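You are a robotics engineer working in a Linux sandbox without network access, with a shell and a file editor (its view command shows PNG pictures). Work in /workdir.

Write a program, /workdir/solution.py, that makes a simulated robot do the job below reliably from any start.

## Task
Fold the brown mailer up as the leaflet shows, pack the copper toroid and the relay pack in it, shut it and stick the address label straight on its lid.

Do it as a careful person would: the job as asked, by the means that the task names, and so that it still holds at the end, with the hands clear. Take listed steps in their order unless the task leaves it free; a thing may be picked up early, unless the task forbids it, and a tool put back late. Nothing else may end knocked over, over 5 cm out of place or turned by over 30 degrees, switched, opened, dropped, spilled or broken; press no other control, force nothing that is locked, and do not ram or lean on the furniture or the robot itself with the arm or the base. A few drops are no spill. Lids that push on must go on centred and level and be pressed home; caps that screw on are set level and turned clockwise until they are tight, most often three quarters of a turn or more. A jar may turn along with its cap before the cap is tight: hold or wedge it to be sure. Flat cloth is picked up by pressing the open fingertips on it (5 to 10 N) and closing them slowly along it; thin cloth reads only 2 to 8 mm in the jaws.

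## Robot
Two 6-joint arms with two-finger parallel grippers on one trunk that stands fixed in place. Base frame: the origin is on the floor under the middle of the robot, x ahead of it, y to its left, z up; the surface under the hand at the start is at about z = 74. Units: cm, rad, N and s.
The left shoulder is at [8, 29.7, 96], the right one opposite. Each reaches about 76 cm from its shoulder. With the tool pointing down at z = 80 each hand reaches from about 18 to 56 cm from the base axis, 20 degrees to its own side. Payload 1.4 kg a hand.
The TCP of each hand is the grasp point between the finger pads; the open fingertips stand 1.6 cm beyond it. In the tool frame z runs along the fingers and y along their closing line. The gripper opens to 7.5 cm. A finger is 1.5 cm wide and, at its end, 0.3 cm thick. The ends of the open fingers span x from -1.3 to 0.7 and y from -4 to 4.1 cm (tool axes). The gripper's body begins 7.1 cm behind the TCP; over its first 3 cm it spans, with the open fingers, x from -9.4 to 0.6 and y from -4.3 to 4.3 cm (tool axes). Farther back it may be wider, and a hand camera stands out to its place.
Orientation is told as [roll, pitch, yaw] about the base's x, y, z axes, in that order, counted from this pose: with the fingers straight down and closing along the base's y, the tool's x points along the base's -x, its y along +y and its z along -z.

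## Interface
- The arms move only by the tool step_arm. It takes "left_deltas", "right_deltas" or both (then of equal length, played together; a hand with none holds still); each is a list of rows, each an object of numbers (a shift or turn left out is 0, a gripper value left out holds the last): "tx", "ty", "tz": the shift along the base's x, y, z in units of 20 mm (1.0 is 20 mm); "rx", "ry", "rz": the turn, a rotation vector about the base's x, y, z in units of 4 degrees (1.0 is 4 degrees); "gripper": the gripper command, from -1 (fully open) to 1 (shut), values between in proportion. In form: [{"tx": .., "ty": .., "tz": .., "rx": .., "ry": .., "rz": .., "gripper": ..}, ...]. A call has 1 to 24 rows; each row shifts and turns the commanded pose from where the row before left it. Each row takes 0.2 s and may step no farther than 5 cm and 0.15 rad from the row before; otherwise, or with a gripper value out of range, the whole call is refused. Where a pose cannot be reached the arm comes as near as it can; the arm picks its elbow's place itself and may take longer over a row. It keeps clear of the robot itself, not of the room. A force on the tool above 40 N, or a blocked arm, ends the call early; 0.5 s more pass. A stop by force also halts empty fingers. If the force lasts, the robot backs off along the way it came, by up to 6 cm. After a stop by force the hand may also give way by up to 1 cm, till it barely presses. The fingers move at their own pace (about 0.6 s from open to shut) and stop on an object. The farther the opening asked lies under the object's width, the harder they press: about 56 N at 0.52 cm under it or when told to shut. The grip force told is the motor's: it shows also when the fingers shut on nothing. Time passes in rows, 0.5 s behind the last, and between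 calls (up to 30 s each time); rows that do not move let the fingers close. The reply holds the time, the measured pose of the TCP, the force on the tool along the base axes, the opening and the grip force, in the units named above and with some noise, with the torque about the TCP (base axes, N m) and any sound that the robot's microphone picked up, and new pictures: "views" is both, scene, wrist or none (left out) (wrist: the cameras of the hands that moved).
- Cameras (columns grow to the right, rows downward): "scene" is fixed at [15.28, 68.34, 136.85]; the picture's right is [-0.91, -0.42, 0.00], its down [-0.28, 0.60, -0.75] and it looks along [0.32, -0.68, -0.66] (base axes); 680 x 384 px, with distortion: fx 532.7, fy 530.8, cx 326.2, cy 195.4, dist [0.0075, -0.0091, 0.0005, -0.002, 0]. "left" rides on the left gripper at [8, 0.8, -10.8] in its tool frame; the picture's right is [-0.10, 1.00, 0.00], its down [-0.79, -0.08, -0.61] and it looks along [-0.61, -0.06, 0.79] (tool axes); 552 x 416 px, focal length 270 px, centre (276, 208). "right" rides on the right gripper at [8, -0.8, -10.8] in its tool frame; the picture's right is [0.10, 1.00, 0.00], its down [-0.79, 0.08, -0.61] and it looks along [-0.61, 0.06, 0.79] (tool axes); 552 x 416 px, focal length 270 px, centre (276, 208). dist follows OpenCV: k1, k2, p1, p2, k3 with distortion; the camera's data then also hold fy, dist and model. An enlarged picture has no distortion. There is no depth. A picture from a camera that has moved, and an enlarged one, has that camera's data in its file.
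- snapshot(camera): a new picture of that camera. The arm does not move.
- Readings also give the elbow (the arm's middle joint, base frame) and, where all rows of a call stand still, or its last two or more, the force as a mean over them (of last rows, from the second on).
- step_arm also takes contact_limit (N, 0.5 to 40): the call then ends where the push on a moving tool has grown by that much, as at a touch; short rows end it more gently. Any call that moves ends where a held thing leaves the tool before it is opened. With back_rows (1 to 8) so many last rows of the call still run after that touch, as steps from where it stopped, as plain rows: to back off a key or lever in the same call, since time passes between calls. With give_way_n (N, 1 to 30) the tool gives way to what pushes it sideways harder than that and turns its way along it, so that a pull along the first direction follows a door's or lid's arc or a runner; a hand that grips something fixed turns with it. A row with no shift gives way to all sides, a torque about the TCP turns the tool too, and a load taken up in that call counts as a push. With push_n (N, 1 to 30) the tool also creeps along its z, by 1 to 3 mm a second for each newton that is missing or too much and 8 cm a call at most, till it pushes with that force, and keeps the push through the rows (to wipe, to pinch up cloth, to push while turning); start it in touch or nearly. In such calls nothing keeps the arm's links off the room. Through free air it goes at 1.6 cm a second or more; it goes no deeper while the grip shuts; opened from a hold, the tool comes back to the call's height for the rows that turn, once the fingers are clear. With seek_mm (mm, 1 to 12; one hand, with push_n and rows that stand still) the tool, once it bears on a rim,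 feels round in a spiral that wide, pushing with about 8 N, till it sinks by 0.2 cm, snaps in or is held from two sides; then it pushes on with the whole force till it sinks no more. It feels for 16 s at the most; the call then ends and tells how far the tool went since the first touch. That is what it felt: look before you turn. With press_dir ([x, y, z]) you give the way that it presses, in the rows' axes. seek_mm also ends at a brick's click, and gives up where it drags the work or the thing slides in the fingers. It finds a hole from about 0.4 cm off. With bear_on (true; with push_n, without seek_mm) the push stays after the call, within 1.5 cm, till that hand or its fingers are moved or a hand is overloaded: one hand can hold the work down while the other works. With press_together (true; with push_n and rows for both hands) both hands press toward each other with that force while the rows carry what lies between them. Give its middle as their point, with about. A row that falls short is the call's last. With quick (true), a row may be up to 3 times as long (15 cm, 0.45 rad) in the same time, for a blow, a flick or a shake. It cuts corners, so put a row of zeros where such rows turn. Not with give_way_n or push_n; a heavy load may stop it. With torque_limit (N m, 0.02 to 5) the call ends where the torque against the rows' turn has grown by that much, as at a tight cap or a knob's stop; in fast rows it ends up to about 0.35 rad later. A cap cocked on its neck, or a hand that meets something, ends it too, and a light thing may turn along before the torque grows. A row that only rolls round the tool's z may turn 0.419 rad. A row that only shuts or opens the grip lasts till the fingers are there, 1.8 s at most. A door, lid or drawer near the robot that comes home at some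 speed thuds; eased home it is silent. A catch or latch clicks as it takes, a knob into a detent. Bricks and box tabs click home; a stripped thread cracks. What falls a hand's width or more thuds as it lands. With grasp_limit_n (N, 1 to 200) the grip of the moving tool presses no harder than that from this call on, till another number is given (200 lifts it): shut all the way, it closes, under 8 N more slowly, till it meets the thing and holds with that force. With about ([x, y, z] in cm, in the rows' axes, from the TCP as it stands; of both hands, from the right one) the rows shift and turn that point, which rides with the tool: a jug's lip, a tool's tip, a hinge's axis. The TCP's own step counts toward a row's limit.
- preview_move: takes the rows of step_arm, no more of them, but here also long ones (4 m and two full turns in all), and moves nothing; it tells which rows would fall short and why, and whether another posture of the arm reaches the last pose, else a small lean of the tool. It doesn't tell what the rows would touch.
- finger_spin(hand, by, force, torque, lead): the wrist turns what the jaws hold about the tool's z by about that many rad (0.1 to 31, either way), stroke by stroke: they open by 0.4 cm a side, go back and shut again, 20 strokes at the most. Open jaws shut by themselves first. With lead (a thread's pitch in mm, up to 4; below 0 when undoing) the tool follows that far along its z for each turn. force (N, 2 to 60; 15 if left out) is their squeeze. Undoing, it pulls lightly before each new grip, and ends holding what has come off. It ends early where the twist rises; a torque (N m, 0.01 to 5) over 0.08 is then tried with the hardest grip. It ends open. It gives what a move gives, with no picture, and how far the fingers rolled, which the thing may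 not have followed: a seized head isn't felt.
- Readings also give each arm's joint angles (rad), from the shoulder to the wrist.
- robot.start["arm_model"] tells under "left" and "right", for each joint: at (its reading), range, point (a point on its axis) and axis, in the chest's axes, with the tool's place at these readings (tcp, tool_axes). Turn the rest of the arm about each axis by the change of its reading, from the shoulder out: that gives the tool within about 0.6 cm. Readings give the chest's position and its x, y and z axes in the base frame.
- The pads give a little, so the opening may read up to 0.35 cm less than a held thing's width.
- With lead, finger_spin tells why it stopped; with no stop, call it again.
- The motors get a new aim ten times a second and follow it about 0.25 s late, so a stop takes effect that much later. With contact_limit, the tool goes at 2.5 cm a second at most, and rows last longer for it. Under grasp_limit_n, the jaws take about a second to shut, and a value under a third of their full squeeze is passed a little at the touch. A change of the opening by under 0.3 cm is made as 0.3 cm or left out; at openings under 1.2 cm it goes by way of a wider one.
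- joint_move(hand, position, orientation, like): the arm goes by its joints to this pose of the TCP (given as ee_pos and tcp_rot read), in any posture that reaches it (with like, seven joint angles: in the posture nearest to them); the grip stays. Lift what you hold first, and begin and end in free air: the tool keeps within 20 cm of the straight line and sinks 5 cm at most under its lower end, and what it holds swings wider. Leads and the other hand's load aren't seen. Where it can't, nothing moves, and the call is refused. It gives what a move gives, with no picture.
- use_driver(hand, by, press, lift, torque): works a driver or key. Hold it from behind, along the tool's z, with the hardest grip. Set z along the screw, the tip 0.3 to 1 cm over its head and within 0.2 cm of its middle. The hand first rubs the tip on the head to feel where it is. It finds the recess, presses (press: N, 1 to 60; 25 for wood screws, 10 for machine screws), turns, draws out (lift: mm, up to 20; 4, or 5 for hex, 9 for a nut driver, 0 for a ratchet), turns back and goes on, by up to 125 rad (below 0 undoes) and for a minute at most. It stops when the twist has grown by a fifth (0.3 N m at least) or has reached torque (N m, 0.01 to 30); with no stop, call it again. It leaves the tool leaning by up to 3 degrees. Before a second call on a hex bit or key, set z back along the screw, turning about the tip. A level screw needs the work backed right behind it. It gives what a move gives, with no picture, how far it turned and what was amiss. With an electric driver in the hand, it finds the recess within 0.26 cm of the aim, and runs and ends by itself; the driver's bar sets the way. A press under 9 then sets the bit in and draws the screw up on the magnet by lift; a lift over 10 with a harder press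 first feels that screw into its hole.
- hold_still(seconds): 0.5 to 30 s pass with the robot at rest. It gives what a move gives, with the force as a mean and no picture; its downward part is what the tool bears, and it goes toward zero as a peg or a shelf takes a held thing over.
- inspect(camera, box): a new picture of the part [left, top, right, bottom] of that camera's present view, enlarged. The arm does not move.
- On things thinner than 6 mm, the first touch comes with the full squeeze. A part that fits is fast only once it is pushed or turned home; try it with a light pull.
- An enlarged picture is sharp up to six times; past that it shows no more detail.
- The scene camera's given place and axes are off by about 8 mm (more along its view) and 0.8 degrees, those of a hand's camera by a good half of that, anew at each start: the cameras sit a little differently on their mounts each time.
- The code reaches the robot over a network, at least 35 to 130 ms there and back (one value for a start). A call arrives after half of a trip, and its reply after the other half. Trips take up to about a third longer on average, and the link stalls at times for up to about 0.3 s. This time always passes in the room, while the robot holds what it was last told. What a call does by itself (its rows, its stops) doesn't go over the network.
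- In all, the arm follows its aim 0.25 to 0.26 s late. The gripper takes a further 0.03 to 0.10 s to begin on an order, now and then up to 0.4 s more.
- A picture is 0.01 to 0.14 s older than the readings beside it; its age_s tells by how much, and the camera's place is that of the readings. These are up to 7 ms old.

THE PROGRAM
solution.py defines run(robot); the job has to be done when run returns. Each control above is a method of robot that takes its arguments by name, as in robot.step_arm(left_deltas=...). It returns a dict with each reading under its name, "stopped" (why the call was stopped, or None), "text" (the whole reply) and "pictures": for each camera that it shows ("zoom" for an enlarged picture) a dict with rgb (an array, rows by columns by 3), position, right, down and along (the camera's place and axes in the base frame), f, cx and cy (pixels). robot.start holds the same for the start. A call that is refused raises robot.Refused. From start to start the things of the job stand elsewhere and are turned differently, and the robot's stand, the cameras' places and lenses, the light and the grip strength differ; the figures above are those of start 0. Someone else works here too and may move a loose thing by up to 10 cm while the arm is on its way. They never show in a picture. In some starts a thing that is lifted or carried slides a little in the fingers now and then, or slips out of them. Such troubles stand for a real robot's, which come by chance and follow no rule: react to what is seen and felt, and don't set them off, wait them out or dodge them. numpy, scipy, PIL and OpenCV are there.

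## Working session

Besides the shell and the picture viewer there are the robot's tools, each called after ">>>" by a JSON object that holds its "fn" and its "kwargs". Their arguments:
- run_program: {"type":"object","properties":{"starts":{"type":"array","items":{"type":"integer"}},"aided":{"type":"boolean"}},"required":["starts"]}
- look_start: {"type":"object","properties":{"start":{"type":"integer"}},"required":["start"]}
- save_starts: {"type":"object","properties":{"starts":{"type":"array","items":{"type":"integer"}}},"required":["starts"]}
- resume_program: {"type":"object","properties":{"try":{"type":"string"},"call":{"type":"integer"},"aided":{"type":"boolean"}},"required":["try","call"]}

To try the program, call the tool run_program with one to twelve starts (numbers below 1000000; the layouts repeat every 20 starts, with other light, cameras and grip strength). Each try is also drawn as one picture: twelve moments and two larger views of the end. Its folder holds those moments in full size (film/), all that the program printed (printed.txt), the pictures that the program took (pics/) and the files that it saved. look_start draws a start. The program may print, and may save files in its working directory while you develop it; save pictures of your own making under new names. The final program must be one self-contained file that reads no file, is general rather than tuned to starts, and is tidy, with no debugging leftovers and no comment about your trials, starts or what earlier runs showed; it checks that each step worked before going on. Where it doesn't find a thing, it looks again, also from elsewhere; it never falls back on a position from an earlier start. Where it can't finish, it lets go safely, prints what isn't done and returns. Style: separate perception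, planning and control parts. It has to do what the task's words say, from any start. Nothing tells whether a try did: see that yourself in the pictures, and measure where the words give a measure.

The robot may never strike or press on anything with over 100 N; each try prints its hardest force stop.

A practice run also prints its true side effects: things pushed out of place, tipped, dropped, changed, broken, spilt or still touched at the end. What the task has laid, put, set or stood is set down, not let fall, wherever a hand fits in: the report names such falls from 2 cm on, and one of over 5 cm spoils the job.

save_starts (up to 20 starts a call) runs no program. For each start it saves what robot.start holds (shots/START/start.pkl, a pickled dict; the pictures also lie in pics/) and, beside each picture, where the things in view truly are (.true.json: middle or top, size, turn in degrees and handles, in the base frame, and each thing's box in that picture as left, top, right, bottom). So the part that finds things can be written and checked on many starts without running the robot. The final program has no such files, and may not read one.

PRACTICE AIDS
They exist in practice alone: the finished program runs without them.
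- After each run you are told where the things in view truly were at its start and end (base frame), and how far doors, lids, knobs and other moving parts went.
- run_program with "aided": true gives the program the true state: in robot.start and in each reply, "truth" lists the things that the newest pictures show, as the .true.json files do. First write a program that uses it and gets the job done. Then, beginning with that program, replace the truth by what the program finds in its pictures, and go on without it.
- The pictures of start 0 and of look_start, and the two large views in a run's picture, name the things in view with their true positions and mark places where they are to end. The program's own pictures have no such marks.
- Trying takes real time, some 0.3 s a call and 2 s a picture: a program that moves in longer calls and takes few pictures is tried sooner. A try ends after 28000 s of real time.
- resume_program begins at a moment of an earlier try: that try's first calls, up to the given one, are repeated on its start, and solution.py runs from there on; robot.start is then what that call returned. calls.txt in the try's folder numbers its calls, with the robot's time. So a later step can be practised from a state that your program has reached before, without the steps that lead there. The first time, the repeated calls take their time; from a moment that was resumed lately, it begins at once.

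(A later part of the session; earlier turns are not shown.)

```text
truly, parts that move: brown mailer right wall top turns from 90 (shut) to 0 (open) degrees: -0 at the start, -0.1 to 84.4 on the way, 78.1 at the end; brown mailer right inner wall turns from 90 (shut) to 0 (open) degrees: 0 at the start, 0 to 112.1 on the way, 101 at the end; brown mailer right outer wall turns from 90 (shut) to 0 (open) degrees: -0 at the start, -0.1 to 90.5 on the way, 89.6 at the end; brown mailer right front ear turns from 90 (shut) to 0 (open) degrees: -0 at the start, -5.2 to 156 on the way, 89.4 at the end; brown mailer right back ear turns from 90 (shut) to 0 (open) degrees: 0 at the start, -0.7 to 165.2 on the way, 89.4 at the end; brown mailer right lid wing turns from 90 (shut) to 0 (open) degrees: 0 at the start, 0 to 0.1 on the way, 0 at the end; brown mailer front wall turns from 90 (shut) to 0 (open) degrees: -0 at the start, -0 to 137.2 on the way, 90 at the end; brown mailer back wall turns from 90 (shut) to 0 (open) degrees: -0 at the start, -0 to 141.4 on the way, 89.7 at the end

start 44: the program ran to its end; ended at 220 s after 146 calls; force stops 0; side effects: none; picture: runs/128_start44/film.png
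truly, at the start (base frame, cm): brown mailer middle [28.0, 1.7, 74.1], turned -69.0 degrees; copper toroid middle [41.0, 26.6, 74.8], turned -108.0 degrees; brown mailer inside top [28.4, 1.8, 74.3], turned -69.0 degrees; relay pack middle [39.5, 42.8, 74.8], turned -5.0 degrees; address label middle [45.9, -28.7, 81.6], turned -71.0 degrees; brown mailer left back ear middle [30.9, 14.0, 74.1], turned to 0.0 degrees (shut 90.0, open 0.0); brown mailer front wall middle [21.2, -1.0, 74.1], turned to 0.0 degrees (shut 90.0, open 0.0); brown mailer left wall top middle [22.6, 15.4, 74.1], turned to -0.0 degrees (shut 90.0, open 0.0); brown mailer left outer wall middle [23.8, 12.5, 74.1], turned to -0.0 degrees (shut 90.0, open 0.0); brown mailer left inner wall middle [21.5, 18.3, 74.1], turned to -0.0 degrees (shut 90.0, open 0.0); brown mailer right front ear middle [25.0, -10.7, 74.1], turned to -0.0 degrees (shut 90.0, open 0.0); brown mailer right outer wall middle [32.2, -9.2, 74.1], turned to -0.0 degrees (shut 90.0, open 0.0); brown mailer left lid wing middle [38.0, 15.9, 74.1], turned to 0.0 degrees (shut 90.0, open 0.0); brown mailer back wall middle [34.9, 4.3, 74.1], turned to -0.0 degrees (shut 90.0, open 0.0); brown mailer right wall top middle [33.3, -12.1, 74.1], turned to -0.0 degrees (shut 90.0, open 0.0); brown mailer right back ear middle [38.5, -5.5, 74.1], turned to 0.0 degrees (shut 90.0, open 0.0)
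truly, at the end (base frame, cm): brown mailer middle [32.0, -5.4, 74.2], turned -70.0 degrees; copper toroid middle [32.5, 34.1, 74.8], turned -104.0 degrees; brown mailer inside top [32.3, -5.3, 74.3], turned -70.0 degrees; relay pack middle [39.5, 42.8, 74.8], turned -5.0 degrees; address label middle [45.9, -28.7, 81.6], turned -71.0 degrees; brown mailer right inner wall middle [37.9, -22.2, 74.2], turned to 0.0 degrees (shut 90.0, open 0.0); brown mailer right wall top middle [36.9, -19.3, 74.2], turned to 0.0 degrees (shut 90.0, open 0.0); label feeder middle [51.3, -26.8, 77.7], turned -71.0 degrees; brown mailer right outer wall middle [35.9, -16.4, 74.2], turned to -0.0 degrees (shut 90.0, open 0.0); brown mailer right front ear middle [28.7, -17.7, 74.2], turned to 0.0 degrees (shut 90.0, open 0.0); brown mailer right back ear middle [42.2, -12.8, 74.2], turned to 1.2 degrees (shut 90.0, open 0.0); brown mailer left inner wall middle [26.0, 11.4, 74.3], turned to -0.0 degrees (shut 90.0, open 0.0); brown mailer left lid wing middle [42.4, 8.6, 74.2], turned to 0.8 degrees (shut 90.0, open 0.0); brown mailer left back ear middle [35.2, 6.8, 74.2], turned to 1.0 degrees (shut 90.0, open 0.0); brown mailer left wall top middle [27.0, 8.5, 74.2], turned to -0.1 degrees (shut 90.0, open 0.0); brown mailer right lid wing middle [48.9, -9.7, 74.2], turned to 0.9 degrees (shut 90.0, open 0.0)
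truly, parts that move: brown mailer left back ear turns from 90 (shut) to 0 (open) degrees: 0 at the start, 0 to 1 on the way, 1 at the end; brown mailer front wall turns from 90 (shut) to 0 (open) degrees: 0 at the start, 0 to 0.1 on the way, 0.1 at the end; brown mailer left wall top turns from 90 (shut) to 0 (open) degrees: -0 at the start, -0.1 to -0 on the way, -0.1 at the end; brown mailer left outer wall turns from 90 (shut) to 0 (open) degrees: -0 at the start, -0 to 0.8 on the way, 0.7 at the end; brown mailer left inner wall turns from 90 (shut) to 0 (open) degrees: -0 at the start, -0 to -0 on the way, -0 at the end; brown mailer right front ear turns from 90 (shut) to 0 (open) degrees: -0 at the start, -0 to -0 on the way, 0 at the end; brown mailer right outer wall turns from 90 (shut) to 0 (open) degrees: -0 at the start, -0 to 0.3 on the way, -0 at the end; brown mailer left lid wing turns from 90 (shut) to 0 (open) degrees: 0 at the start, 0 to 0.8 on the way, 0.8 at the end

start 45: the program ran to its end; ended at 339 s after 211 calls; force stops 0; side effects: none; picture: runs/128_start45/film.png
truly, at the start (base frame, cm): brown mailer middle [42.9, 6.6, 74.1], turned -85.0 degrees; copper toroid middle [46.2, 35.8, 74.8], turned 150.0 degrees; brown mailer inside top [43.3, 6.7, 74.3], turned -85.0 degrees; relay pack middle [58.9, 34.9, 74.8], turned 101.0 degrees; address label middle [47.5, -33.1, 81.6], turned -98.0 degrees; brown mailer right front ear middle [36.8, -4.5, 74.1], turned to -0.0 degrees (shut 90.0, open 0.0); brown mailer right wall top middle [44.3, -8.1, 74.1], turned to -0.0 degrees (shut 90.0, open 0.0); brown mailer right outer wall middle [44.0, -5.0, 74.1], turned to -0.0 degrees (shut 90.0, open 0.0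); brown mailer right inner wall middle [44.6, -11.1, 74.1], turned to -0.0 degrees (shut 90.0, open 0.0); brown mailer front wall middle [35.6, 5.9, 74.1], turned to 0.0 degrees (shut 90.0, open 0.0); brown mailer right back ear middle [51.1, -3.1, 74.1], turned to 0.0 degrees (shut 90.0, open 0.0); brown mailer back wall middle [50.3, 7.3, 74.1], turned to -0.0 degrees (shut 90.0, open 0.0); brown mailer left front ear middle [34.8, 16.3, 74.1], turned to -0.0 degrees (shut 90.0, open 0.0); brown mailer right lid wing middle [58.3, -1.6, 74.1], turned to 0.0 degrees (shut 90.0, open 0.0); brown mailer left outer wall middle [41.8, 18.2, 74.1], turned to -0.0 degrees (shut 90.0, open 0.0); brown mailer lid middle [57.4, 8.0, 74.1], turned to -0.0 degrees (shut 90.0, open 0.0)
truly, at the end (base frame, cm): brown mailer middle [36.6, -0.3, 74.2], turned -83.0 degrees; copper toroid middle [46.2, 35.8, 74.8], turned 150.0 degrees; brown mailer inside top [37.0, -0.3, 74.3], turned -83.0 degrees; relay pack middle [34.1, 40.8, 74.8], turned 20.0 degrees; address label middle [47.5, -33.1, 81.6], turned -98.0 degrees; brown mailer right inner wall middle [38.8, -18.0, 74.2], turned to -0.1 degrees (shut 90.0, open 0.0); brown mailer left inner wall middle [34.3, 17.3, 74.2], turned to -0.1 degrees (shut 90.0, open 0.0); label feeder middle [53.2, -33.9, 77.7], turned -98.0 degrees; brown mailer right wall top middle [38.4, -15.0, 74.2], turned to -0.1 degrees (shut 90.0, open 0.0); brown mailer left wall top middle [34.7, 14.3, 74.2], turned to -0.1 degrees (shut 90.0, open 0.0); brown mailer right outer wall middle [38.0, -11.9, 74.2], turned to 0.2 degrees (shut 90.0, open 0.0); brown mailer right front ear middle [30.8, -11.6, 74.4], turned to 0.0 degrees (shut 90.0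, open 0.0); brown mailer left outer wall middle [35.1, 11.2, 74.2], turned to 0.5 degrees (shut 90.0, open 0.0); brown mailer left back ear middle [42.4, 10.9, 74.2], turned to 0.8 degrees (shut 90.0, open 0.0); brown mailer right back ear middle [45.0, -9.8, 74.2], turned to 0.6 degrees (shut 90.0, open 0.0); brown mailer left lid wing middle [49.7, 11.1, 74.2], turned to 0.5 degrees (shut 90.0, open 0.0)
truly, parts that move: brown mailer right front ear turns from 90 (shut) to 0 (open) degrees: -0 at the start, -0 to -0 on the way, 0 at the end; brown mailer right wall top turns from 90 (shut) to 0 (open) degrees: -0 at the start, -0.2 to -0 on the way, -0.1 at the end; brown mailer right outer wall turns from 90 (shut) to 0 (open) degrees: -0 at the start, -0 to 0.6 on the way, 0.2 at the end; brown mailer right inner wall turns from 90 (shut) to 0 (open) degrees: -0 at the start, -0.1 to -0 on the way, -0.1 at the end; brown mailer front wall turns from 90 (shut) to 0 (open) degrees: 0 at the start, 0 to 5.6 on the way, 5.5 at the end; brown mailer right back ear turns from 90 (shut) to 0 (open) degrees: 0 at the start, 0 to 0.6 on the way, 0.6 at the end; brown mailer back wall turns from 90 (shut) to 0 (open) degrees: -0 at the start, -0 to 0.2 on the way, -0 at the end; brown mailer left front ear turns from 90 (shut) to 0 (open) degrees: -0 at the start, -0 to 0.3 on the way, 0.3 at the end

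start 46: the program ran to its end; ended at 889 s after 576 calls; force stops 1, the hardest at 40 N; side effects: none; picture: runs/128_start46/film.png
truly, at the start (base frame, cm): brown mailer middle [40.5, -18.6, 74.1], turned -122.0 degrees; copper toroid middle [39.6, 15.6, 74.8], turned -147.0 degrees; brown mailer inside top [40.9, -18.8, 74.3], turned -122.0 degrees; relay pack middle [51.1, 12.3, 74.8], turned -7.0 degrees; address label middle [59.3, -41.1, 81.6], turned -88.0 degrees; brown mailer right front ear middle [28.9, -23.6, 74.1], turned to -0.0 degrees (shut 90.0, open 0.0); brown mailer right outer wall middle [34.3, -28.5, 74.1], turned to -0.0 degrees (shut 90.0, open 0.0); brown mailer right wall top middle [32.7, -31.1, 74.1], turned to -0.0 degrees (shut 90.0, open 0.0); brown mailer right inner wall middle [31.1, -33.7, 74.1], turned to -0.0 degrees (shut 90.0, open 0.0); brown mailer front wall middle [34.3, -14.7, 74.1], turned to 0.0 degrees (shut 90.0, open 0.0); brown mailer right back ear middle [41.1, -31.3, 74.1], turned to 0.0 degrees (shut 90.0, open 0.0); brown mailer left front ear middle [40.0, -5.9, 74.1], turned to -0.0 degrees (shut 90.0, open 0.0); brown mailer back wall middle [46.8, -22.5, 74.1], turned to -0.0 degrees (shut 90.0, open 0.0); brown mailer right lid wing middle [47.7, -34.6, 74.1], turned to 0.0 degrees (shut 90.0, open 0.0); brown mailer lid middle [52.9, -26.4, 74.1], turned to -0.0 degrees (shut 90.0, open 0.0); brown mailer left outer wall middle [46.7, -8.7, 74.1], turned to -0.0 degrees (shut 90.0, open 0.0)
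truly, at the end (base frame, cm): brown mailer middle [36.9, 1.3, 74.2], turned -109.0 degrees; brown mailer inside top [37.3, 1.2, 74.3], turned -109.0 degrees; address label middle [59.3, -41.1, 81.6], turned -88.0 degrees; brown mailer left inner wall middle [42.8, 18.2, 74.2], turned to -0.0 degrees (shut 90.0, open 0.0); brown mailer right inner wall middle [31.0, -15.5, 74.2], turned to -0.1 degrees (shut 90.0, open 0.0); brown mailer left wall top middle [41.8, 15.3, 74.2], turned to -0.0 degrees (shut 90.0, open 0.0); brown mailer left front ear middle [33.6, 13.6, 74.3], turned to 0.4 degrees (shut 90.0, open 0.0); brown mailer right wall top middle [32.1, -12.6, 74.2], turned to -0.1 degrees (shut 90.0, open 0.0); brown mailer left outer wall middle [40.7, 12.3, 74.2], turned to 0.2 degrees (shut 90.0, open 0.0); brown mailer right back ear middle [40.3, -10.9, 74.2], turned to 1.0 degrees (shut 90.0, open 0.0); brown mailer right outer wall middle [33.1, -9.7, 74.2], turned to 0.1 degrees (shut 90.0, open 0.0); brown mailer right lid wing middle [47.4, -12.6, 74.2], turned to 0.7 degrees (shut 90.0, open 0.0); brown mailer left back ear middle [47.1, 8.8, 74.2], turned to 0.9 degrees (shut 90.0, open 0.0); brown mailer right front ear middle [26.7, -6.2, 74.3], turned to 0.0 degrees (shut 90.0, open 0.0); brown mailer front wall middle [30.0, 3.7, 74.3], turned to 2.3 degrees (shut 90.0, open 0.0); label feeder middle [65.0, -40.8, 77.7], turned -88.0 degrees
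truly, parts that move: brown mailer right front ear turns from 90 (shut) to 0 (open) degrees: -0 at the start, -0 to -0 on the way, 0 at the end; brown mailer right outer wall turns from 90 (shut) to 0 (open) degrees: -0 at the start, -0 to 0.8 on the way, 0.1 at the end; brown mailer right wall top turns from 90 (shut) to 0 (open) degrees: -0 at the start, -0.1 to -0 on the way, -0.1 at the end; brown mailer right inner wall turns from 90 (shut) to 0 (open) degrees: -0 at the start, -0.1 to -0 on the way, -0.1 at the end; brown mailer front wall turns from 90 (shut) to 0 (open) degrees: 0 at the start, 0 to 3.7 on the way, 2.3 at the end; brown mailer right back ear turns from 90 (shut) to 0 (open) degrees: 0 at the start, 0 to 1.3 on the way, 1 at the end; brown mailer left front ear turns from 90 (shut) to 0 (open) degrees: -0 at the start, -0 to 0.5 on the way, 0.4 at the end; brown mailer back wall turns from 90 (shut) to 0 (open) degrees: -0 at the start, -0.3 to 0.1 on the way, -0.2 at the end

start 47: the program ran to its end; ended at 227 s after 115 calls; force stops 0; side effects: none; picture: runs/128_start47/film.png
truly, at the start (base frame, cm): brown mailer middle [36.9, -14.9, 74.1], turned 33.0 degrees; copper toroid middle [31.6, 25.6, 74.8], turned -70.0 degrees; brown mailer inside top [36.7, -14.6, 74.3], turned 33.0 degrees; relay pack middle [42.2, 24.0, 74.8], turned -156.0 degrees; address label middle [40.9, -35.9, 81.6], turned -113.0 degrees; brown mailer front wall middle [40.9, -21.1, 74.1], turned to 0.0 degrees (shut 90.0, open 0.0); brown mailer left outer wall middle [27.2, -21.3, 74.1], turned to -0.0 degrees (shut 90.0, open 0.0); brown mailer left front ear middle [32.1, -26.7, 74.1], turned to -0.0 degrees (shut 90.0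, open 0.0); brown mailer right lid wing middle [37.2, 2.5, 74.1], turned to 0.0 degrees (shut 90.0, open 0.0); brown mailer tuck flap middle [25.3, 3.0, 74.1], turned to -0.0 degrees (shut 90.0, open 0.0); brown mailer back wall middle [32.9, -8.8, 74.1], turned to -0.0 degrees (shut 90.0, open 0.0); brown mailer left wall top middle [24.5, -23.0, 74.1], turned to -0.0 degrees (shut 90.0, open 0.0); brown mailer left back ear middle [24.3, -14.6, 74.1], turned to 0.0 degrees (shut 90.0, open 0.0); brown mailer left inner wall middle [22.0, -24.6, 74.1], turned to -0.0 degrees (shut 90.0, open 0.0); brown mailer lid middle [29.0, -2.7, 74.1], turned to -0.0 degrees (shut 90.0, open 0.0); brown mailer right front ear middle [49.6, -15.3, 74.1], turned to -0.0 degrees (shut 90.0, open 0.0)
truly, at the end (base frame, cm): brown mailer middle [44.8, 4.7, 74.2], turned -10.0 degrees; copper toroid middle [26.3, 44.8, 74.8], turned -99.0 degrees; brown mailer inside top [44.9, 5.1, 74.3], turned -10.0 degrees; relay pack middle [50.5, 44.5, 74.8], turned 179.0 degrees; address label middle [40.9, -35.9, 81.6], turned -113.0 degrees; brown mailer left lid wing middle [37.7, 20.7, 74.2], turned to 0.5 degrees (shut 90.0, open 0.0); label feeder middle [46.2, -38.1, 77.7], turned -113.0 degrees; brown mailer tuck flap middle [48.4, 25.8, 74.2], turned to 0.8 degrees (shut 90.0, open 0.0); brown mailer lid middle [47.3, 19.1, 74.2], turned to 0.0 degrees (shut 90.0, open 0.0); brown mailer left back ear middle [35.7, 13.6, 74.2], turned to 0.7 degrees (shut 90.0, open 0.0); brown mailer back wall middle [46.1, 12.0, 74.2], turned to -0.0 degrees (shut 90.0, open 0.0); brown mailer left outer wall middle [33.3, 6.7, 74.2], turned to 0.1 degrees (shut 90.0, open 0.0); brown mailer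 left wall top middle [30.2, 7.2, 74.2], turned to -0.1 degrees (shut 90.0, open 0.0); brown mailer left inner wall middle [27.2, 7.7, 74.2], turned to -0.0 degrees (shut 90.0, open 0.0); brown mailer right lid wing middle [56.8, 17.4, 74.2], turned to 1.2 degrees (shut 90.0, open 0.0); brown mailer right back ear middle [56.3, 10.1, 74.2], turned to 0.9 degrees (shut 90.0, open 0.0)
truly, parts that move: brown mailer front wall turns from 90 (shut) to 0 (open) degrees: 0 at the start, 0 to 0.1 on the way, 0.1 at the end; brown mailer left outer wall turns from 90 (shut) to 0 (open) degrees: -0 at the start, -0 to 0.1 on the way, 0.1 at the end; brown mailer left front ear turns from 90 (shut) to 0 (open) degrees: -0 at the start, -0 to 0.2 on the way, 0.2 at the end; brown mailer right lid wing turns from 90 (shut) to 0 (open) degrees: 0 at the start, 0 to 1.2 on the way, 1.2 at the end; brown mailer tuck flap turns from 90 (shut) to 0 (open) degrees: -0 at the start, -0 to 0.8 on the way, 0.8 at the end; brown mailer back wall turns from 90 (shut) to 0 (open) degrees: -0 at the start, -0.2 to -0 on the way, -0 at the end; brown mailer left wall top turns from 90 (shut) to 0 (open) degrees: -0 at the start, -0.1 to -0 on the way, -0.1 at the end; brown mailer left back ear turns from 90 (shut) to 0 (open) degrees: 0 at the start, 0 to 0.7 on the way, 0.7 at the end

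start 48: the program ran to its end; ended at 699 s after 519 calls; force stops 3, the hardest at 40 N; side effects: none; picture: runs/128_start48/film.png
truly, at the start (base frame, cm): brown mailer middle [38.1, -0.1, 74.1], turned -115.0 degrees; copper toroid middle [38.3, 25.6, 74.8], turned 46.0 degrees; brown mailer inside top [38.5, -0.3, 74.3], turned -115.0 degrees; relay pack middle [59.7, 42.0, 74.8], turned 77.0 degrees; address label middle [44.9, -31.8, 81.6], turned -81.0 degrees; brown mailer left front ear middle [36.0, 12.4, 74.1], turned to -0.0 degrees (shut 90.0, open 0.0); brown mailer left wall top middle [44.3, 13.3, 74.1], turned to -0.0 degrees (shut 90.0, open 0.0); brown mailer left outer wall middle [43.0, 10.5, 74.1], turned to -0.0 degrees (shut 90.0, open 0.0); brown mailer left inner wall middle [45.6, 16.1, 74.1], turned to -0.0 degrees (shut 90.0, open 0.0); brown mailer front wall middle [31.5, 3.0, 74.1], turned to 0.0 degrees (shut 90.0, open 0.0); brown mailer left back ear middle [49.0, 6.4, 74.1], turned to 0.0 degrees (shut 90.0, open 0.0); brown mailer back wall middle [44.8, -3.2, 74.1], turned to -0.0 degrees (shut 90.0, open 0.0); brown mailer left lid wing middle [55.4, 2.6, 74.1], turned to 0.0 degrees (shut 90.0, open 0.0); brown mailer right front ear middle [27.2, -6.5, 74.1], turned to -0.0 degrees (shut 90.0, open 0.0); label feeder middle [50.5, -30.9, 77.7], turned -81.0 degrees; brown mailer right outer wall middle [33.2, -10.7, 74.1], turned to -0.0 degrees (shut 90.0, open 0.0)
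truly, at the end (base frame, cm): brown mailer middle [36.0, -5.1, 74.2], turned -104.0 degrees; copper toroid middle [38.3, 25.6, 74.8], turned 46.0 degrees; brown mailer inside top [36.4, -5.2, 74.3], turned -104.0 degrees; relay pack middle [34.5, 35.3, 74.8], turned 19.0 degrees; address label middle [44.9, -31.8, 81.6], turned -81.0 degrees; brown mailer right inner wall middle [31.7, -22.4, 74.2], turned to -0.0 degrees (shut 90.0, open 0.0); brown mailer right wall top middle [32.4, -19.5, 74.2], turned to -0.1 degrees (shut 90.0, open 0.0); label feeder middle [50.5, -30.9, 77.7], turned -81.0 degrees; brown mailer right outer wall middle [33.2, -16.5, 74.2], turned to 0.6 degrees (shut 90.0, open 0.0); brown mailer right back ear middle [40.5, -17.0, 74.2], turned to 0.4 degrees (shut 90.0, open 0.0); brown mailer right front ear middle [26.5, -13.5, 74.4], turned to 0.4 degrees (shut 90.0, open 0.0); brown mailer right lid wing middle [47.8, -18.1, 74.2], turned to 0.2 degrees (shut 90.0, open 0.0); brown mailer left inner wall middle [40.4, 12.2, 74.2], turned to -0.1 degrees (shut 90.0, open 0.0); brown mailer left wall top middle [39.6, 9.2, 74.2], turned to -0.2 degrees (shut 90.0, open 0.0); brown mailer left front ear middle [31.6, 6.7, 74.4], turned to 0.0 degrees (shut 90.0, open 0.0); brown mailer back wall middle [43.2, -6.9, 74.1], turned to 0.0 degrees (shut 90.0, open 0.0)
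truly, parts that move: brown mailer left front ear turns from 90 (shut) to 0 (open) degrees: -0 at the start, -0 to -0 on the way, 0 at the end; brown mailer left wall top turns from 90 (shut) to 0 (open) degrees: -0 at the start, -0.2 to -0 on the way, -0.2 at the end; brown mailer left outer wall turns from 90 (shut) to 0 (open) degrees: -0 at the start, -0 to 0.6 on the way, 0.3 at the end; brown mailer left inner wall turns from 90 (shut) to 0 (open) degrees: -0 at the start, -0.1 to -0 on the way, -0.1 at the end; brown mailer front wall turns from 90 (shut) to 0 (open) degrees: 0 at the start, 0 to 5.5 on the way, 5.5 at the end; brown mailer left back ear turns from 90 (shut) to 0 (open) degrees: 0 at the start, 0 to 0.2 on the way, 0.1 at the end; brown mailer back wall turns from 90 (shut) to 0 (open) degrees: -0 at the start, -0 to 0.3 on the way, 0 at the end; brown mailer left lid wing turns from 90 (shut) to 0 (open) degrees: 0 at the start, 0 to 0.2 on the way, 0.2 at the end

start 49: the program ran to its end; ended at 297 s after 208 calls; force stops 6, the hardest at 40 N; side effects: none; picture: runs/128_start49/film.png
truly, at the start (base frame, cm): brown mailer middle [26.3, -1.3, 74.1], turned -97.0 degrees; copper toroid middle [36.2, 23.3, 74.8], turned -121.0 degrees; brown mailer inside top [26.7, -1.3, 74.3], turned -97.0 degrees; relay pack middle [35.5, 34.2, 74.8], turned 17.0 degrees; address label middle [42.4, -36.0, 81.6], turned -95.0 degrees; brown mailer right outer wall middle [24.9, -12.9, 74.1], turned to -0.0 degrees (shut 90.0, open 0.0); brown mailer left wall top middle [28.0, 13.4, 74.1], turned to -0.0 degrees (shut 90.0, open 0.0); brown mailer left inner wall middle [28.4, 16.4, 74.1], turned to -0.0 degrees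 (shut 90.0, open 0.0); brown mailer left outer wall middle [27.7, 10.3, 74.1], turned to -0.0 degrees (shut 90.0, open 0.0); brown mailer right back ear middle [32.2, -12.5, 74.1], turned to 0.0 degrees (shut 90.0, open 0.0); brown mailer right wall top middle [24.5, -16.0, 74.1], turned to -0.0 degrees (shut 90.0, open 0.0); brown mailer right front ear middle [17.9, -10.8, 74.1], turned to -0.0 degrees (shut 90.0, open 0.0); brown mailer left back ear middle [34.7, 8.2, 74.1], turned to 0.0 degrees (shut 90.0, open 0.0); brown mailer back wall middle [33.6, -2.2, 74.1], turned to -0.0 degrees (shut 90.0, open 0.0); brown mailer front wall middle [19.0, -0.4, 74.1], turned to 0.0 degrees (shut 90.0, open 0.0); brown mailer right inner wall middle [24.2, -19.0, 74.1], turned to -0.0 degrees (shut 90.0, open 0.0)
truly, at the end (base frame, cm): brown mailer middle [35.5, -12.8, 74.2], turned -97.0 degrees; copper toroid middle [46.7, 37.7, 74.8], turned -119.0 degrees; brown mailer inside top [35.9, -12.8, 74.3], turned -97.0 degrees; relay pack middle [34.4, 40.3, 74.8], turned 3.0 degrees; address label middle [42.4, -36.0, 81.6], turned -95.0 degrees; brown mailer right inner wall middle [33.5, -30.5, 74.3], turned to -0.1 degrees (shut 90.0, open 0.0); brown mailer right wall top middle [33.8, -27.5, 74.2], turned to -0.1 degrees (shut 90.0, open 0.0); brown mailer right outer wall middle [34.2, -24.3, 74.2], turned to 0.7 degrees (shut 90.0, open 0.0); label feeder middle [48.1, -36.5, 77.7], turned -95.0 degrees; brown mailer right back ear middle [41.5, -24.0, 74.2], turned to 0.7 degrees (shut 90.0, open 0.0); brown mailer right front ear middle [27.3, -22.3, 74.8], turned to 0.1 degrees (shut 90.0, open 0.0); brown mailer right lid wing middle [48.8, -24.1,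 74.2], turned to 0.6 degrees (shut 90.0, open 0.0); brown mailer back wall middle [42.8, -13.6, 74.2], turned to 0.0 degrees (shut 90.0, open 0.0); brown mailer front wall middle [28.3, -11.9, 74.9], turned to 14.8 degrees (shut 90.0, open 0.0); brown mailer lid middle [50.0, -14.4, 74.2], turned to -0.0 degrees (shut 90.0, open 0.0); brown mailer left inner wall middle [37.5, 4.9, 74.2], turned to -0.0 degrees (shut 90.0, open 0.0)
truly, parts that move: brown mailer right outer wall turns from 90 (shut) to 0 (open) degrees: -0 at the start, -0 to 1 on the way, 0.7 at the end; brown mailer left wall top turns from 90 (shut) to 0 (open) degrees: -0 at the start, -0.1 to -0 on the way, -0.1 at the end; brown mailer left inner wall turns from 90 (shut) to 0 (open) degrees: -0 at the start, -0 to -0 on the way, -0 at the end; brown mailer left outer wall turns from 90 (shut) to 0 (open) degrees: -0 at the start, -0 to 0.4 on the way, 0.2 at the end; brown mailer right back ear turns from 90 (shut) to 0 (open) degrees: 0 at the start, 0 to 0.7 on the way, 0.7 at the end; brown mailer right wall top turns from 90 (shut) to 0 (open) degrees: -0 at the start, -0.1 to -0 on the way, -0.1 at the end; brown mailer right front ear turns from 90 (shut) to 0 (open) degrees: -0 at the start, -0 to 0.1 on the way, 0.1 at the end; brown mailer left back ear turns from 90 (shut) to 0 (open) degrees: 0 at the start, 0 to 0.6 on the way, 0.6 at the end

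start 51: the program ran to its end; ended at 293 s after 217 calls; force stops 0; side effects: none; picture: runs/128_start51/film.png
truly, at the start (base frame, cm): brown mailer middle [21.6, 0.2, 74.1], turned -94.0 degrees; copper toroid middle [52.8, 14.5, 74.8], turned -104.0 degrees; brown mailer inside top [22.0, 0.2, 74.3], turned -94.0 degrees; relay pack middle [43.4, 32.5, 74.8], turned -103.0 degrees; address label middle [43.9, -39.9, 81.6], turned -58.0 degrees; brown mailer left back ear middle [29.6, 10.0, 74.1], turned to 0.0 degrees (shut 90.0, open 0.0); brown mailer right back ear middle [28.0, -10.8, 74.1], turned to 0.0 degrees (shut 90.0, open 0.0); brown mailer right lid wing middle [35.4, -10.6, 74.1], turned to 0.0 degrees (shut 90.0, open 0.0); brown mailer left lid wing middle [36.8, 8.7, 74.1], turned to 0.0 degrees (shut 90.0, open 0.0); brown mailer left outer wall middle [22.5, 11.8, 74.1], turned to -0.0 degrees (shut 90.0, open 0.0); brown mailer left wall top middle [22.8, 14.9, 74.1], turned to -0.0 degrees (shut 90.0, open 0.0); brown mailer left inner wall middle [23.0, 18.0, 74.1], turned to -0.0 degrees (shut 90.0, open 0.0); brown mailer right wall top middle [20.5, -14.6, 74.1], turned to -0.0 degrees (shut 90.0, open 0.0); brown mailer right outer wall middle [20.7, -11.4, 74.1], turned to -0.0 degrees (shut 90.0, open 0.0); brown mailer right inner wall middle [20.3, -17.6, 74.1], turned to -0.0 degrees (shut 90.0, open 0.0); brown mailer back wall middle [29.0, -0.4, 74.1], turned to -0.0 degrees (shut 90.0, open 0.0)
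truly, at the end (base frame, cm): brown mailer middle [33.2, 4.1, 74.2], turned -94.0 degrees; copper toroid middle [35.7, 38.3, 74.8], turned -99.0 degrees; brown mailer inside top [33.6, 4.0, 74.3], turned -94.0 degrees; relay pack middle [43.4, 32.5, 74.8], turned -103.0 degrees; address label middle [43.9, -39.9, 81.6], turned -58.0 degrees; label feeder middle [48.8, -36.9, 77.7], turned -58.0 degrees; brown mailer left inner wall middle [34.5, 21.9, 74.2], turned to 0.0 degrees (shut 90.0, open 0.0); brown mailer left wall top middle [34.3, 18.8, 74.2], turned to 0.0 degrees (shut 90.0, open 0.0); brown mailer left outer wall middle [34.0, 15.7, 74.2], turned to 0.3 degrees (shut 90.0, open 0.0); brown mailer right inner wall middle [31.9, -13.7, 74.2], turned to 0.0 degrees (shut 90.0, open 0.0); brown mailer left back ear middle [41.1, 14.0, 74.2], turned to 0.6 degrees (shut 90.0, open 0.0); brown mailer left front ear middle [26.8, 15.0, 74.2], turned to 0.3 degrees (shut 90.0, open 0.0); brown mailer right wall top middle [32.1, -10.7, 74.2], turned to -0.0 degrees (shut 90.0, open 0.0); brown mailer left lid wing middle [48.4, 12.7, 74.2], turned to 0.6 degrees (shut 90.0, open 0.0); brown mailer right back ear middle [39.6, -6.9, 74.2], turned to 0.5 degrees (shut 90.0, open 0.0); brown mailer right outer wall middle [32.3, -7.5, 74.2], turned to 0.1 degrees (shut 90.0, open 0.0)
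truly, parts that move: brown mailer left back ear turns from 90 (shut) to 0 (open) degrees: 0 at the start, 0 to 0.7 on the way, 0.6 at the end; brown mailer right back ear turns from 90 (shut) to 0 (open) degrees: 0 at the start, 0 to 0.5 on the way, 0.5 at the end; brown mailer right lid wing turns from 90 (shut) to 0 (open) degrees: 0 at the start, 0 to 0.4 on the way, 0.4 at the end; brown mailer left lid wing turns from 90 (shut) to 0 (open) degrees: 0 at the start, 0 to 0.6 on the way, 0.6 at the end; brown mailer left outer wall turns from 90 (shut) to 0 (open) degrees: -0 at the start, -0 to 0.4 on the way, 0.3 at the end; brown mailer left wall top turns from 90 (shut) to 0 (open) degrees: -0 at the start, -0 to 0.1 on the way, 0 at the end; brown mailer left inner wall turns from 90 (shut) to 0 (open) degrees: -0 at the start, -0 to -0 on the way, 0 at the end; brown mailer right wall top turns from 90 (shut) to 0 (open) degrees: -0 at the start, -0 to -0 on the way, -0 at the end

start 52: the program ran to its end; ended at 338 s after 221 calls; force stops 2, the hardest at 40 N; side effects: none; picture: runs/128_start52/film.png
truly, at the start (base frame, cm): brown mailer middle [23.6, -9.1, 74.1], turned -89.0 degrees; copper toroid middle [41.9, 17.2, 74.8], turned -102.0 degrees; brown mailer inside top [24.0, -9.1, 74.3], turned -89.0 degrees; relay pack middle [50.2, 12.8, 74.8], turned 21.0 degrees; address label middle [32.5, -43.5, 81.6], turned -109.0 degrees; brown mailer right back ear middle [31.1, -19.4, 74.1], turned to 0.0 degrees (shut 90.0, open 0.0); brown mailer right lid wing middle [38.4, -18.5, 74.1], turned to 0.0 degrees (shut 90.0, open 0.0); brown mailer right outer wall middle [23.9, -20.8, 74.1], turned to -0.0 degrees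 (shut 90.0, open 0.0); brown mailer right wall top middle [24.0, -23.9, 74.1], turned to -0.0 degrees (shut 90.0, open 0.0); brown mailer back wall middle [31.0, -9.0, 74.1], turned to -0.0 degrees (shut 90.0, open 0.0); brown mailer lid middle [38.2, -8.8, 74.1], turned to -0.0 degrees (shut 90.0, open 0.0); brown mailer right inner wall middle [24.1, -27.0, 74.1], turned to -0.0 degrees (shut 90.0, open 0.0); brown mailer tuck flap middle [45.0, -8.6, 74.1], turned to -0.0 degrees (shut 90.0, open 0.0); brown mailer right front ear middle [16.7, -19.8, 74.1], turned to -0.0 degrees (shut 90.0, open 0.0); brown mailer front wall middle [16.3, -9.3, 74.1], turned to 0.0 degrees (shut 90.0, open 0.0); brown mailer left lid wing middle [37.9, 0.9, 74.1], turned to 0.0 degrees (shut 90.0, open 0.0)
truly, at the end (base frame, cm): brown mailer middle [34.2, 10.8, 74.2], turned -91.0 degrees; copper toroid middle [26.9, 42.6, 74.8], turned -99.0 degrees; brown mailer inside top [34.6, 10.8, 74.3], turned -91.0 degrees; relay pack middle [39.5, 45.4, 74.8], turned 3.0 degrees; address label middle [32.5, -43.5, 81.6], turned -109.0 degrees; brown mailer left inner wall middle [34.5, 28.6, 74.2], turned to 0.0 degrees (shut 90.0, open 0.0); brown mailer left wall top middle [34.5, 25.5, 74.2], turned to 0.0 degrees (shut 90.0, open 0.0); brown mailer left outer wall middle [34.4, 22.4, 74.2], turned to 0.2 degrees (shut 90.0, open 0.0); brown mailer left back ear middle [41.6, 21.1, 74.2], turned to 0.7 degrees (shut 90.0, open 0.0); label feeder middle [37.9, -45.4, 77.7], turned -109.0 degrees; brown mailer left front ear middle [27.2, 21.3, 74.2], turned to 0.6 degrees (shut 90.0, open 0.0); brown mailer left lid wing middle [48.9, 20.3, 74.2], turned to 0.7 degrees (shut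 90.0, open 0.0); brown mailer back wall middle [41.6, 10.7, 74.2], turned to -0.0 degrees (shut 90.0, open 0.0); brown mailer front wall middle [26.9, 10.9, 74.2], turned to 1.0 degrees (shut 90.0, open 0.0); brown mailer right inner wall middle [34.0, -7.1, 74.2], turned to -0.0 degrees (shut 90.0, open 0.0); brown mailer lid middle [48.8, 10.5, 74.1], turned to 0.0 degrees (shut 90.0, open 0.0)
truly, parts that move: brown mailer right back ear turns from 90 (shut) to 0 (open) degrees: 0 at the start, 0 to 1.4 on the way, 1.2 at the end; brown mailer right lid wing turns from 90 (shut) to 0 (open) degrees: 0 at the start, 0 to 0.9 on the way, 0.9 at the end; brown mailer right outer wall turns from 90 (shut) to 0 (open) degrees: -0 at the start, -0 to 0.5 on the way, 0.2 at the end; brown mailer right wall top turns from 90 (shut) to 0 (open) degrees: -0 at the start, -0.1 to -0 on the way, -0.1 at the end; brown mailer back wall turns from 90 (shut) to 0 (open) degrees: -0 at the start, -0 to -0 on the way, -0 at the end; brown mailer lid turns from 90 (shut) to 0 (open) degrees: -0 at the start, -0 to 0.1 on the way, 0 at the end; brown mailer right inner wall turns from 90 (shut) to 0 (open) degrees: -0 at the start, -0 to -0 on the way, -0 at the end; brown mailer tuck flap turns from 90 (shut) to 0 (open) degrees: -0 at the start, -0 to -0 on the way, -0 at the end

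start 53: the program ran to its end; ended at 1145 s after 632 calls; force stops 1, the hardest at 40 N; side effects: order label feed tipped; picture: runs/128_start53/film.png
truly, at the start (base frame, cm): brown mailer middle [27.1, -6.3, 74.1], turned -87.0 degrees; copper toroid middle [36.2, 21.5, 74.8], turned -39.0 degrees; brown mailer inside top [27.5, -6.3, 74.3], turned -87.0 degrees; relay pack middle [49.9, 8.3, 74.8], turned 79.0 degrees; address label middle [43.1, -32.5, 81.6], turned -77.0 degrees; brown mailer right outer wall middle [27.6, -18.0, 74.1], turned to -0.0 degrees (shut 90.0, open 0.0); brown mailer right wall top middle [27.8, -21.1, 74.1], turned to -0.0 degrees (shut 90.0, open 0.0); brown mailer right back ear middle [34.8, -16.5, 74.1], turned to 0.0 degrees (shut 90.0, open 0.0); brown mailer right inner wall middle [27.9, -24.2, 74.1], turned to -0.0 degrees (shut 90.0, open 0.0); brown mailer right front ear middle [20.4, -17.1, 74.1], turned to -0.0 degrees (shut 90.0, open 0.0); brown mailer back wall middle [34.5, -6.0, 74.1], turned to -0.0 degrees (shut 90.0, open 0.0); brown mailer front wall middle [19.8, -6.7, 74.1], turned to -0.0 degrees (shut 90.0, open 0.0); brown mailer right lid wing middle [42.0, -15.4, 74.1], turned to 0.0 degrees (shut 90.0, open 0.0); brown mailer lid middle [41.6, -5.7, 74.1], turned to -0.0 degrees (shut 90.0, open 0.0); label feeder middle [48.6, -31.2, 77.7], turned -77.0 degrees; brown mailer left back ear middle [33.8, 4.4, 74.1], turned to 0.0 degrees (shut 90.0, open 0.0)
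truly, at the end (base frame, cm): address label middle [28.6, -15.6, 85.6], turned -130.0 degrees; brown mailer left wall top middle [36.2, 12.0, 79.8], turned to 83.0 degrees (shut 90.0, open 0.0); label feeder middle [25.7, -13.2, 79.9], turned -130.0 degrees; brown mailer left outer wall middle [36.2, 12.3, 77.0], turned to 89.5 degrees (shut 90.0, open 0.0); brown mailer left inner wall middle [36.2, 11.6, 77.1], turned to 96.2 degrees (shut 90.0, open 0.0); brown mailer left lid wing middle [36.4, 11.2, 77.5], turned to 90.6 degrees (shut 90.0, open 0.0); brown mailer right wall top middle [36.5, -5.0, 79.8], turned to 78.1 degrees (shut 90.0, open 0.0); brown mailer right outer wall middle [36.5, -5.4, 77.0], turned to 89.6 degrees (shut 90.0, open 0.0); brown mailer lid middle [36.4, 3.5, 79.5], turned to 91.5 degrees (shut 90.0, open 0.0); brown mailer right inner wall middle [36.5, -4.6, 77.2], turned to 101.0 degrees (shut 90.0, open 0.0); brown mailer right lid wing middle [36.7, -4.2, 77.5], turned to 88.9 degrees (shut 90.0, open 0.0); brown mailer tuck flap middle [32.1, 3.4, 76.9], turned to 88.0 degrees (shut 90.0, open 0.0); brown mailer front wall middle [31.8, 3.4, 76.9], turned to 89.1 degrees (shut 90.0, open 0.0); brown mailer back wall middle [40.9, 3.6, 77.0], turned to 91.4 degrees (shut 90.0, open 0.0)
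truly, parts that move: brown mailer right outer wall turns from 90 (shut) to 0 (open) degrees: -0 at the start, -0.1 to 90.5 on the way, 89.6 at the end; brown mailer right wall top turns from 90 (shut) to 0 (open) degrees: -0 at the start, -1.3 to 88.6 on the way, 78.1 at the end; brown mailer right back ear turns from 90 (shut) to 0 (open) degrees: 0 at the start, -6.2 to 159.8 on the way, 89.4 at the end; brown mailer right inner wall turns from 90 (shut) to 0 (open) degrees: -0 at the start, -1.1 to 109.4 on the way, 101 at the end; brown mailer right front ear turns from 90 (shut) to 0 (open) degrees: -0 at the start, -10.5 to 154.2 on the way, 89.4 at the end; brown mailer back wall turns from 90 (shut) to 0 (open) degrees: -0 at the start, -0.1 to 144.3 on the way, 91.4 at the end; brown mailer front wall turns from 90 (shut) to 0 (open) degrees: -0 at the start, -0 to 139.8 on the way, 89.1 at the end; brown mailer right lid wing turns from 90 (shut) to 0 (open) degrees: 0 at the start, 0 to 147.7 on the way, 88.9 at the end
```

```bash
cd /workdir; python3 su.py 128
```

```text
== 40 t676 real845 cpu182 | calibr@22 | cleari@48 <<the fingers missed the relay pack>> | cleari@74 | cleari@94 | cleari@115 | front@119 mv mv mv mv mv mv mv mv mv mv <<there is no room for the hands>> | front@241 mv mv mv mv mv mv mv mv mv mv <<there is no room for the hands>> | front@373 <<there is no room for the hands>> | front@378 <<there is no room for the hands>> | front@383 <<there is no room for the hands>> | front@388 <<there is no room for the hands>> | front@393 <<there is no room for the hands>> | front@398 <<there is no room for the hands>> | front@403 <<front: it did not work out in several tries>>
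== 41 t100 real151 cpu22 | calibr@20 | cleari@44 | cleari@61 | front@65 mv <<the mailer was not found again>> <<the mailer was not found again>>
== 43 t1041 real1143 cpu105 | calibr@16 | cleari@42 | cleari@67 | front@71 <[77] stopped in row 3 (right hand): the force on the tool passed its limit > <<a hand was stopped>> | front@83 14 | front@99 26 | front@110 80 | back@123 | back@156 mv | back@187 | rbe@207 92 | lbe@232 89 | lfe@255 88 | rfe@273 88 | back@290 | rroll@309 <<the right wall's tab did not click>> | back@352 | rroll@369 mv | lroll@418 | relay@453 <[483] stopped in row 4 (left hand): the force on the tool changed by as muc> <<the mailer is not where it was>> | relay@504 mv <<a place is out of reach>> | relay@548 mv mv <<no room to move the relay pack>> | relay@605 mv <<no room to move the relay pack>> | relay@638 <<relay pack: it did not work out in several tries>>
== 44 t216 real448 cpu98 | calibr@21 | cleari@49 | cleari@70 | front@74 mv <<the mailer was not found again>> | front@109 <<there is no room for the hands>> | front@114 <<there is no room for the hands>> | front@119 <<there is no room for the hands>> | front@124 <<there is no room for the hands>> | front@129 <<there is no room for the hands>> | front@134 <<there is no room for the hands>> | front@139 <<there is no room for the hands>> | front@144 <<front: it did not work out in several tries>>
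== 45 t336 real470 cpu64 | calibr@20 | cleari@42 | cleari@67 | front@71 mv 4 | front@97 5 | front@108 5 | front@119 4 | front@130 mv 4 5 | front@153 4 | front@164 mv 4 4 | front@186 mv 4 5 | front@209 <<front: it did not work out in several tries>>
== 46 t885 real899 cpu119 | calibr@18 | cleari@40 | cleari@65 | cleari@88 | front@92 mv mv mv mv mv | front@166 mv mv mv mv mv <<the fingers did not catch the edge>> | front@229 mv mv mv mv mv <<the fingers did not catch the edge>> 3 | front@303 mv 3 mv 3 mv 3 mv 3 mv 3 <[372] stopped in row 2 (left hand): the force on the tool passed its limit > <<a hand was stopped>> 3 | front@378 <<the fingers did not catch the edge>> | front@394 <<the fingers did not catch the edge>> | front@410 mv mv mv mv mv <<the fingers did not catch the edge>> | front@496 mv mv mv mv mv <<the fingers did not catch the edge>> | front@574 <<front: it did not work out in several tries>>
== 47 t149 real245 cpu43 | calibr@18 | cleari@42 | cleari@62 | cleari@79 | front@83 mv <<the mailer was not found again>> <<the mailer was not found again>>
== 48 t696 real778 cpu98 | calibr@18 | cleari@46 | cleari@72 | front@76 mv mv mv mv mv <<the fingers did not catch the edge>> | front@150 mv mv mv mv mv <<the fingers did not catch the edge>> | front@220 mv mv mv mv mv <<the fingers did not catch the edge>> | front@295 mv mv mv mv mv 3 | front@374 mv 3 mv 3 mv 3 mv 3 mv 3 5 | front@448 mv 5 mv 5 mv 5 <[489] stopped in row 4 (right hand): the force on the tool passed its limit> <<a hand was stopped>> 5 | front@495 <[500] stopped in row 4 (right hand): the force on the tool passed its limit> <<a hand was stopped>> 5 | front@506 <[511] stopped in row 3 (right hand): the force on the tool passed its limit> <<a hand was stopped>> 5 | front@517 <<front: it did not work out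 in several tries>>
== 49 t293 real416 cpu56 | calibr@28 | cleari@56 | cleari@76 | cleari@95 | front@99 mv | front@126 13 | front@140 <[145] stopped in row 3 (right hand): the force on the tool passed its limit> <<a hand was stopped>> 13 | front@151 <[156] stopped in row 4 (right hand): the force on the tool passed its limit> <<a hand was stopped>> 14 | front@162 <[167] stopped in row 3 (right hand): the force on the tool passed its limit> <<a hand was stopped>> 14 | front@173 <[178] stopped in row 3 (right hand): the force on the tool passed its limit> <<a hand was stopped>> 14 | front@184 <[189] stopped in row 3 (right hand): the force on the tool passed its limit> <<a hand was stopped>> 14 | front@195 <[200] stopped in row 3 (right hand): the force on the tool passed its limit> <<a hand was stopped>> 14 | front@206 <<front: it did not work out in several tries>>
== 51 t289 real402 cpu52 | calibr@22 | cleari@50 | cleari@72 | front@76 mv <<a move fell short>> | front@104 <<a move fell short>> | front@119 <<a move fell short>> | front@134 <<a move fell short>> | front@150 <<a move fell short>> | front@167 <<a move fell short>> | front@181 <<a move fell short>> | front@198 <<a move fell short>> | front@215 <<front: it did not work out in several tries>>
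== 52 t334 real467 cpu69 | calibr@19 | cleari@45 | cleari@68 | cleari@88 | front@92 mv <[96] stopped in row 19 (left hand): the force on the tool passed its limit > <<a hand was stopped>> | front@106 mv <[113] stopped in row 3 (left hand): the force on the tool passed its limit > <<a hand was stopped>> | front@123 <<the fingers did not catch the edge>> | front@139 <<the fingers did not catch the edge>> | front@155 <<the fingers did not catch the edge>> | front@171 | front@187 | front@203 | front@219 <<front: it did not work out in several tries>>
== 53 t1140 real1247 cpu97 | calibr@26 | cleari@52 | cleari@77 | cleari@101 | front@105 mv 12 | front@134 8 | front@145 19 | front@156 82 | back@169 | back@204 | back@221 mv | rbe@254 89 | lbe@277 92 | lfe@302 87 | rfe@322 87 | back@341 | rroll@361 | lroll@392 | relay@421 | copper@451 | rg@481 mv 88 | lg@514 90 | tuck@534 60 | lid@551 91 | label@583 <[599] stopped in row 3 (right hand): the force on the tool passed its limit> <<a hand was stopped>> | label@604 <<a place is out of reach>> | label@620 <<a place is out of reach>> | label@625 <<a place is out of reach>> | label@630 <<label: it did not work out in several tries>>
```

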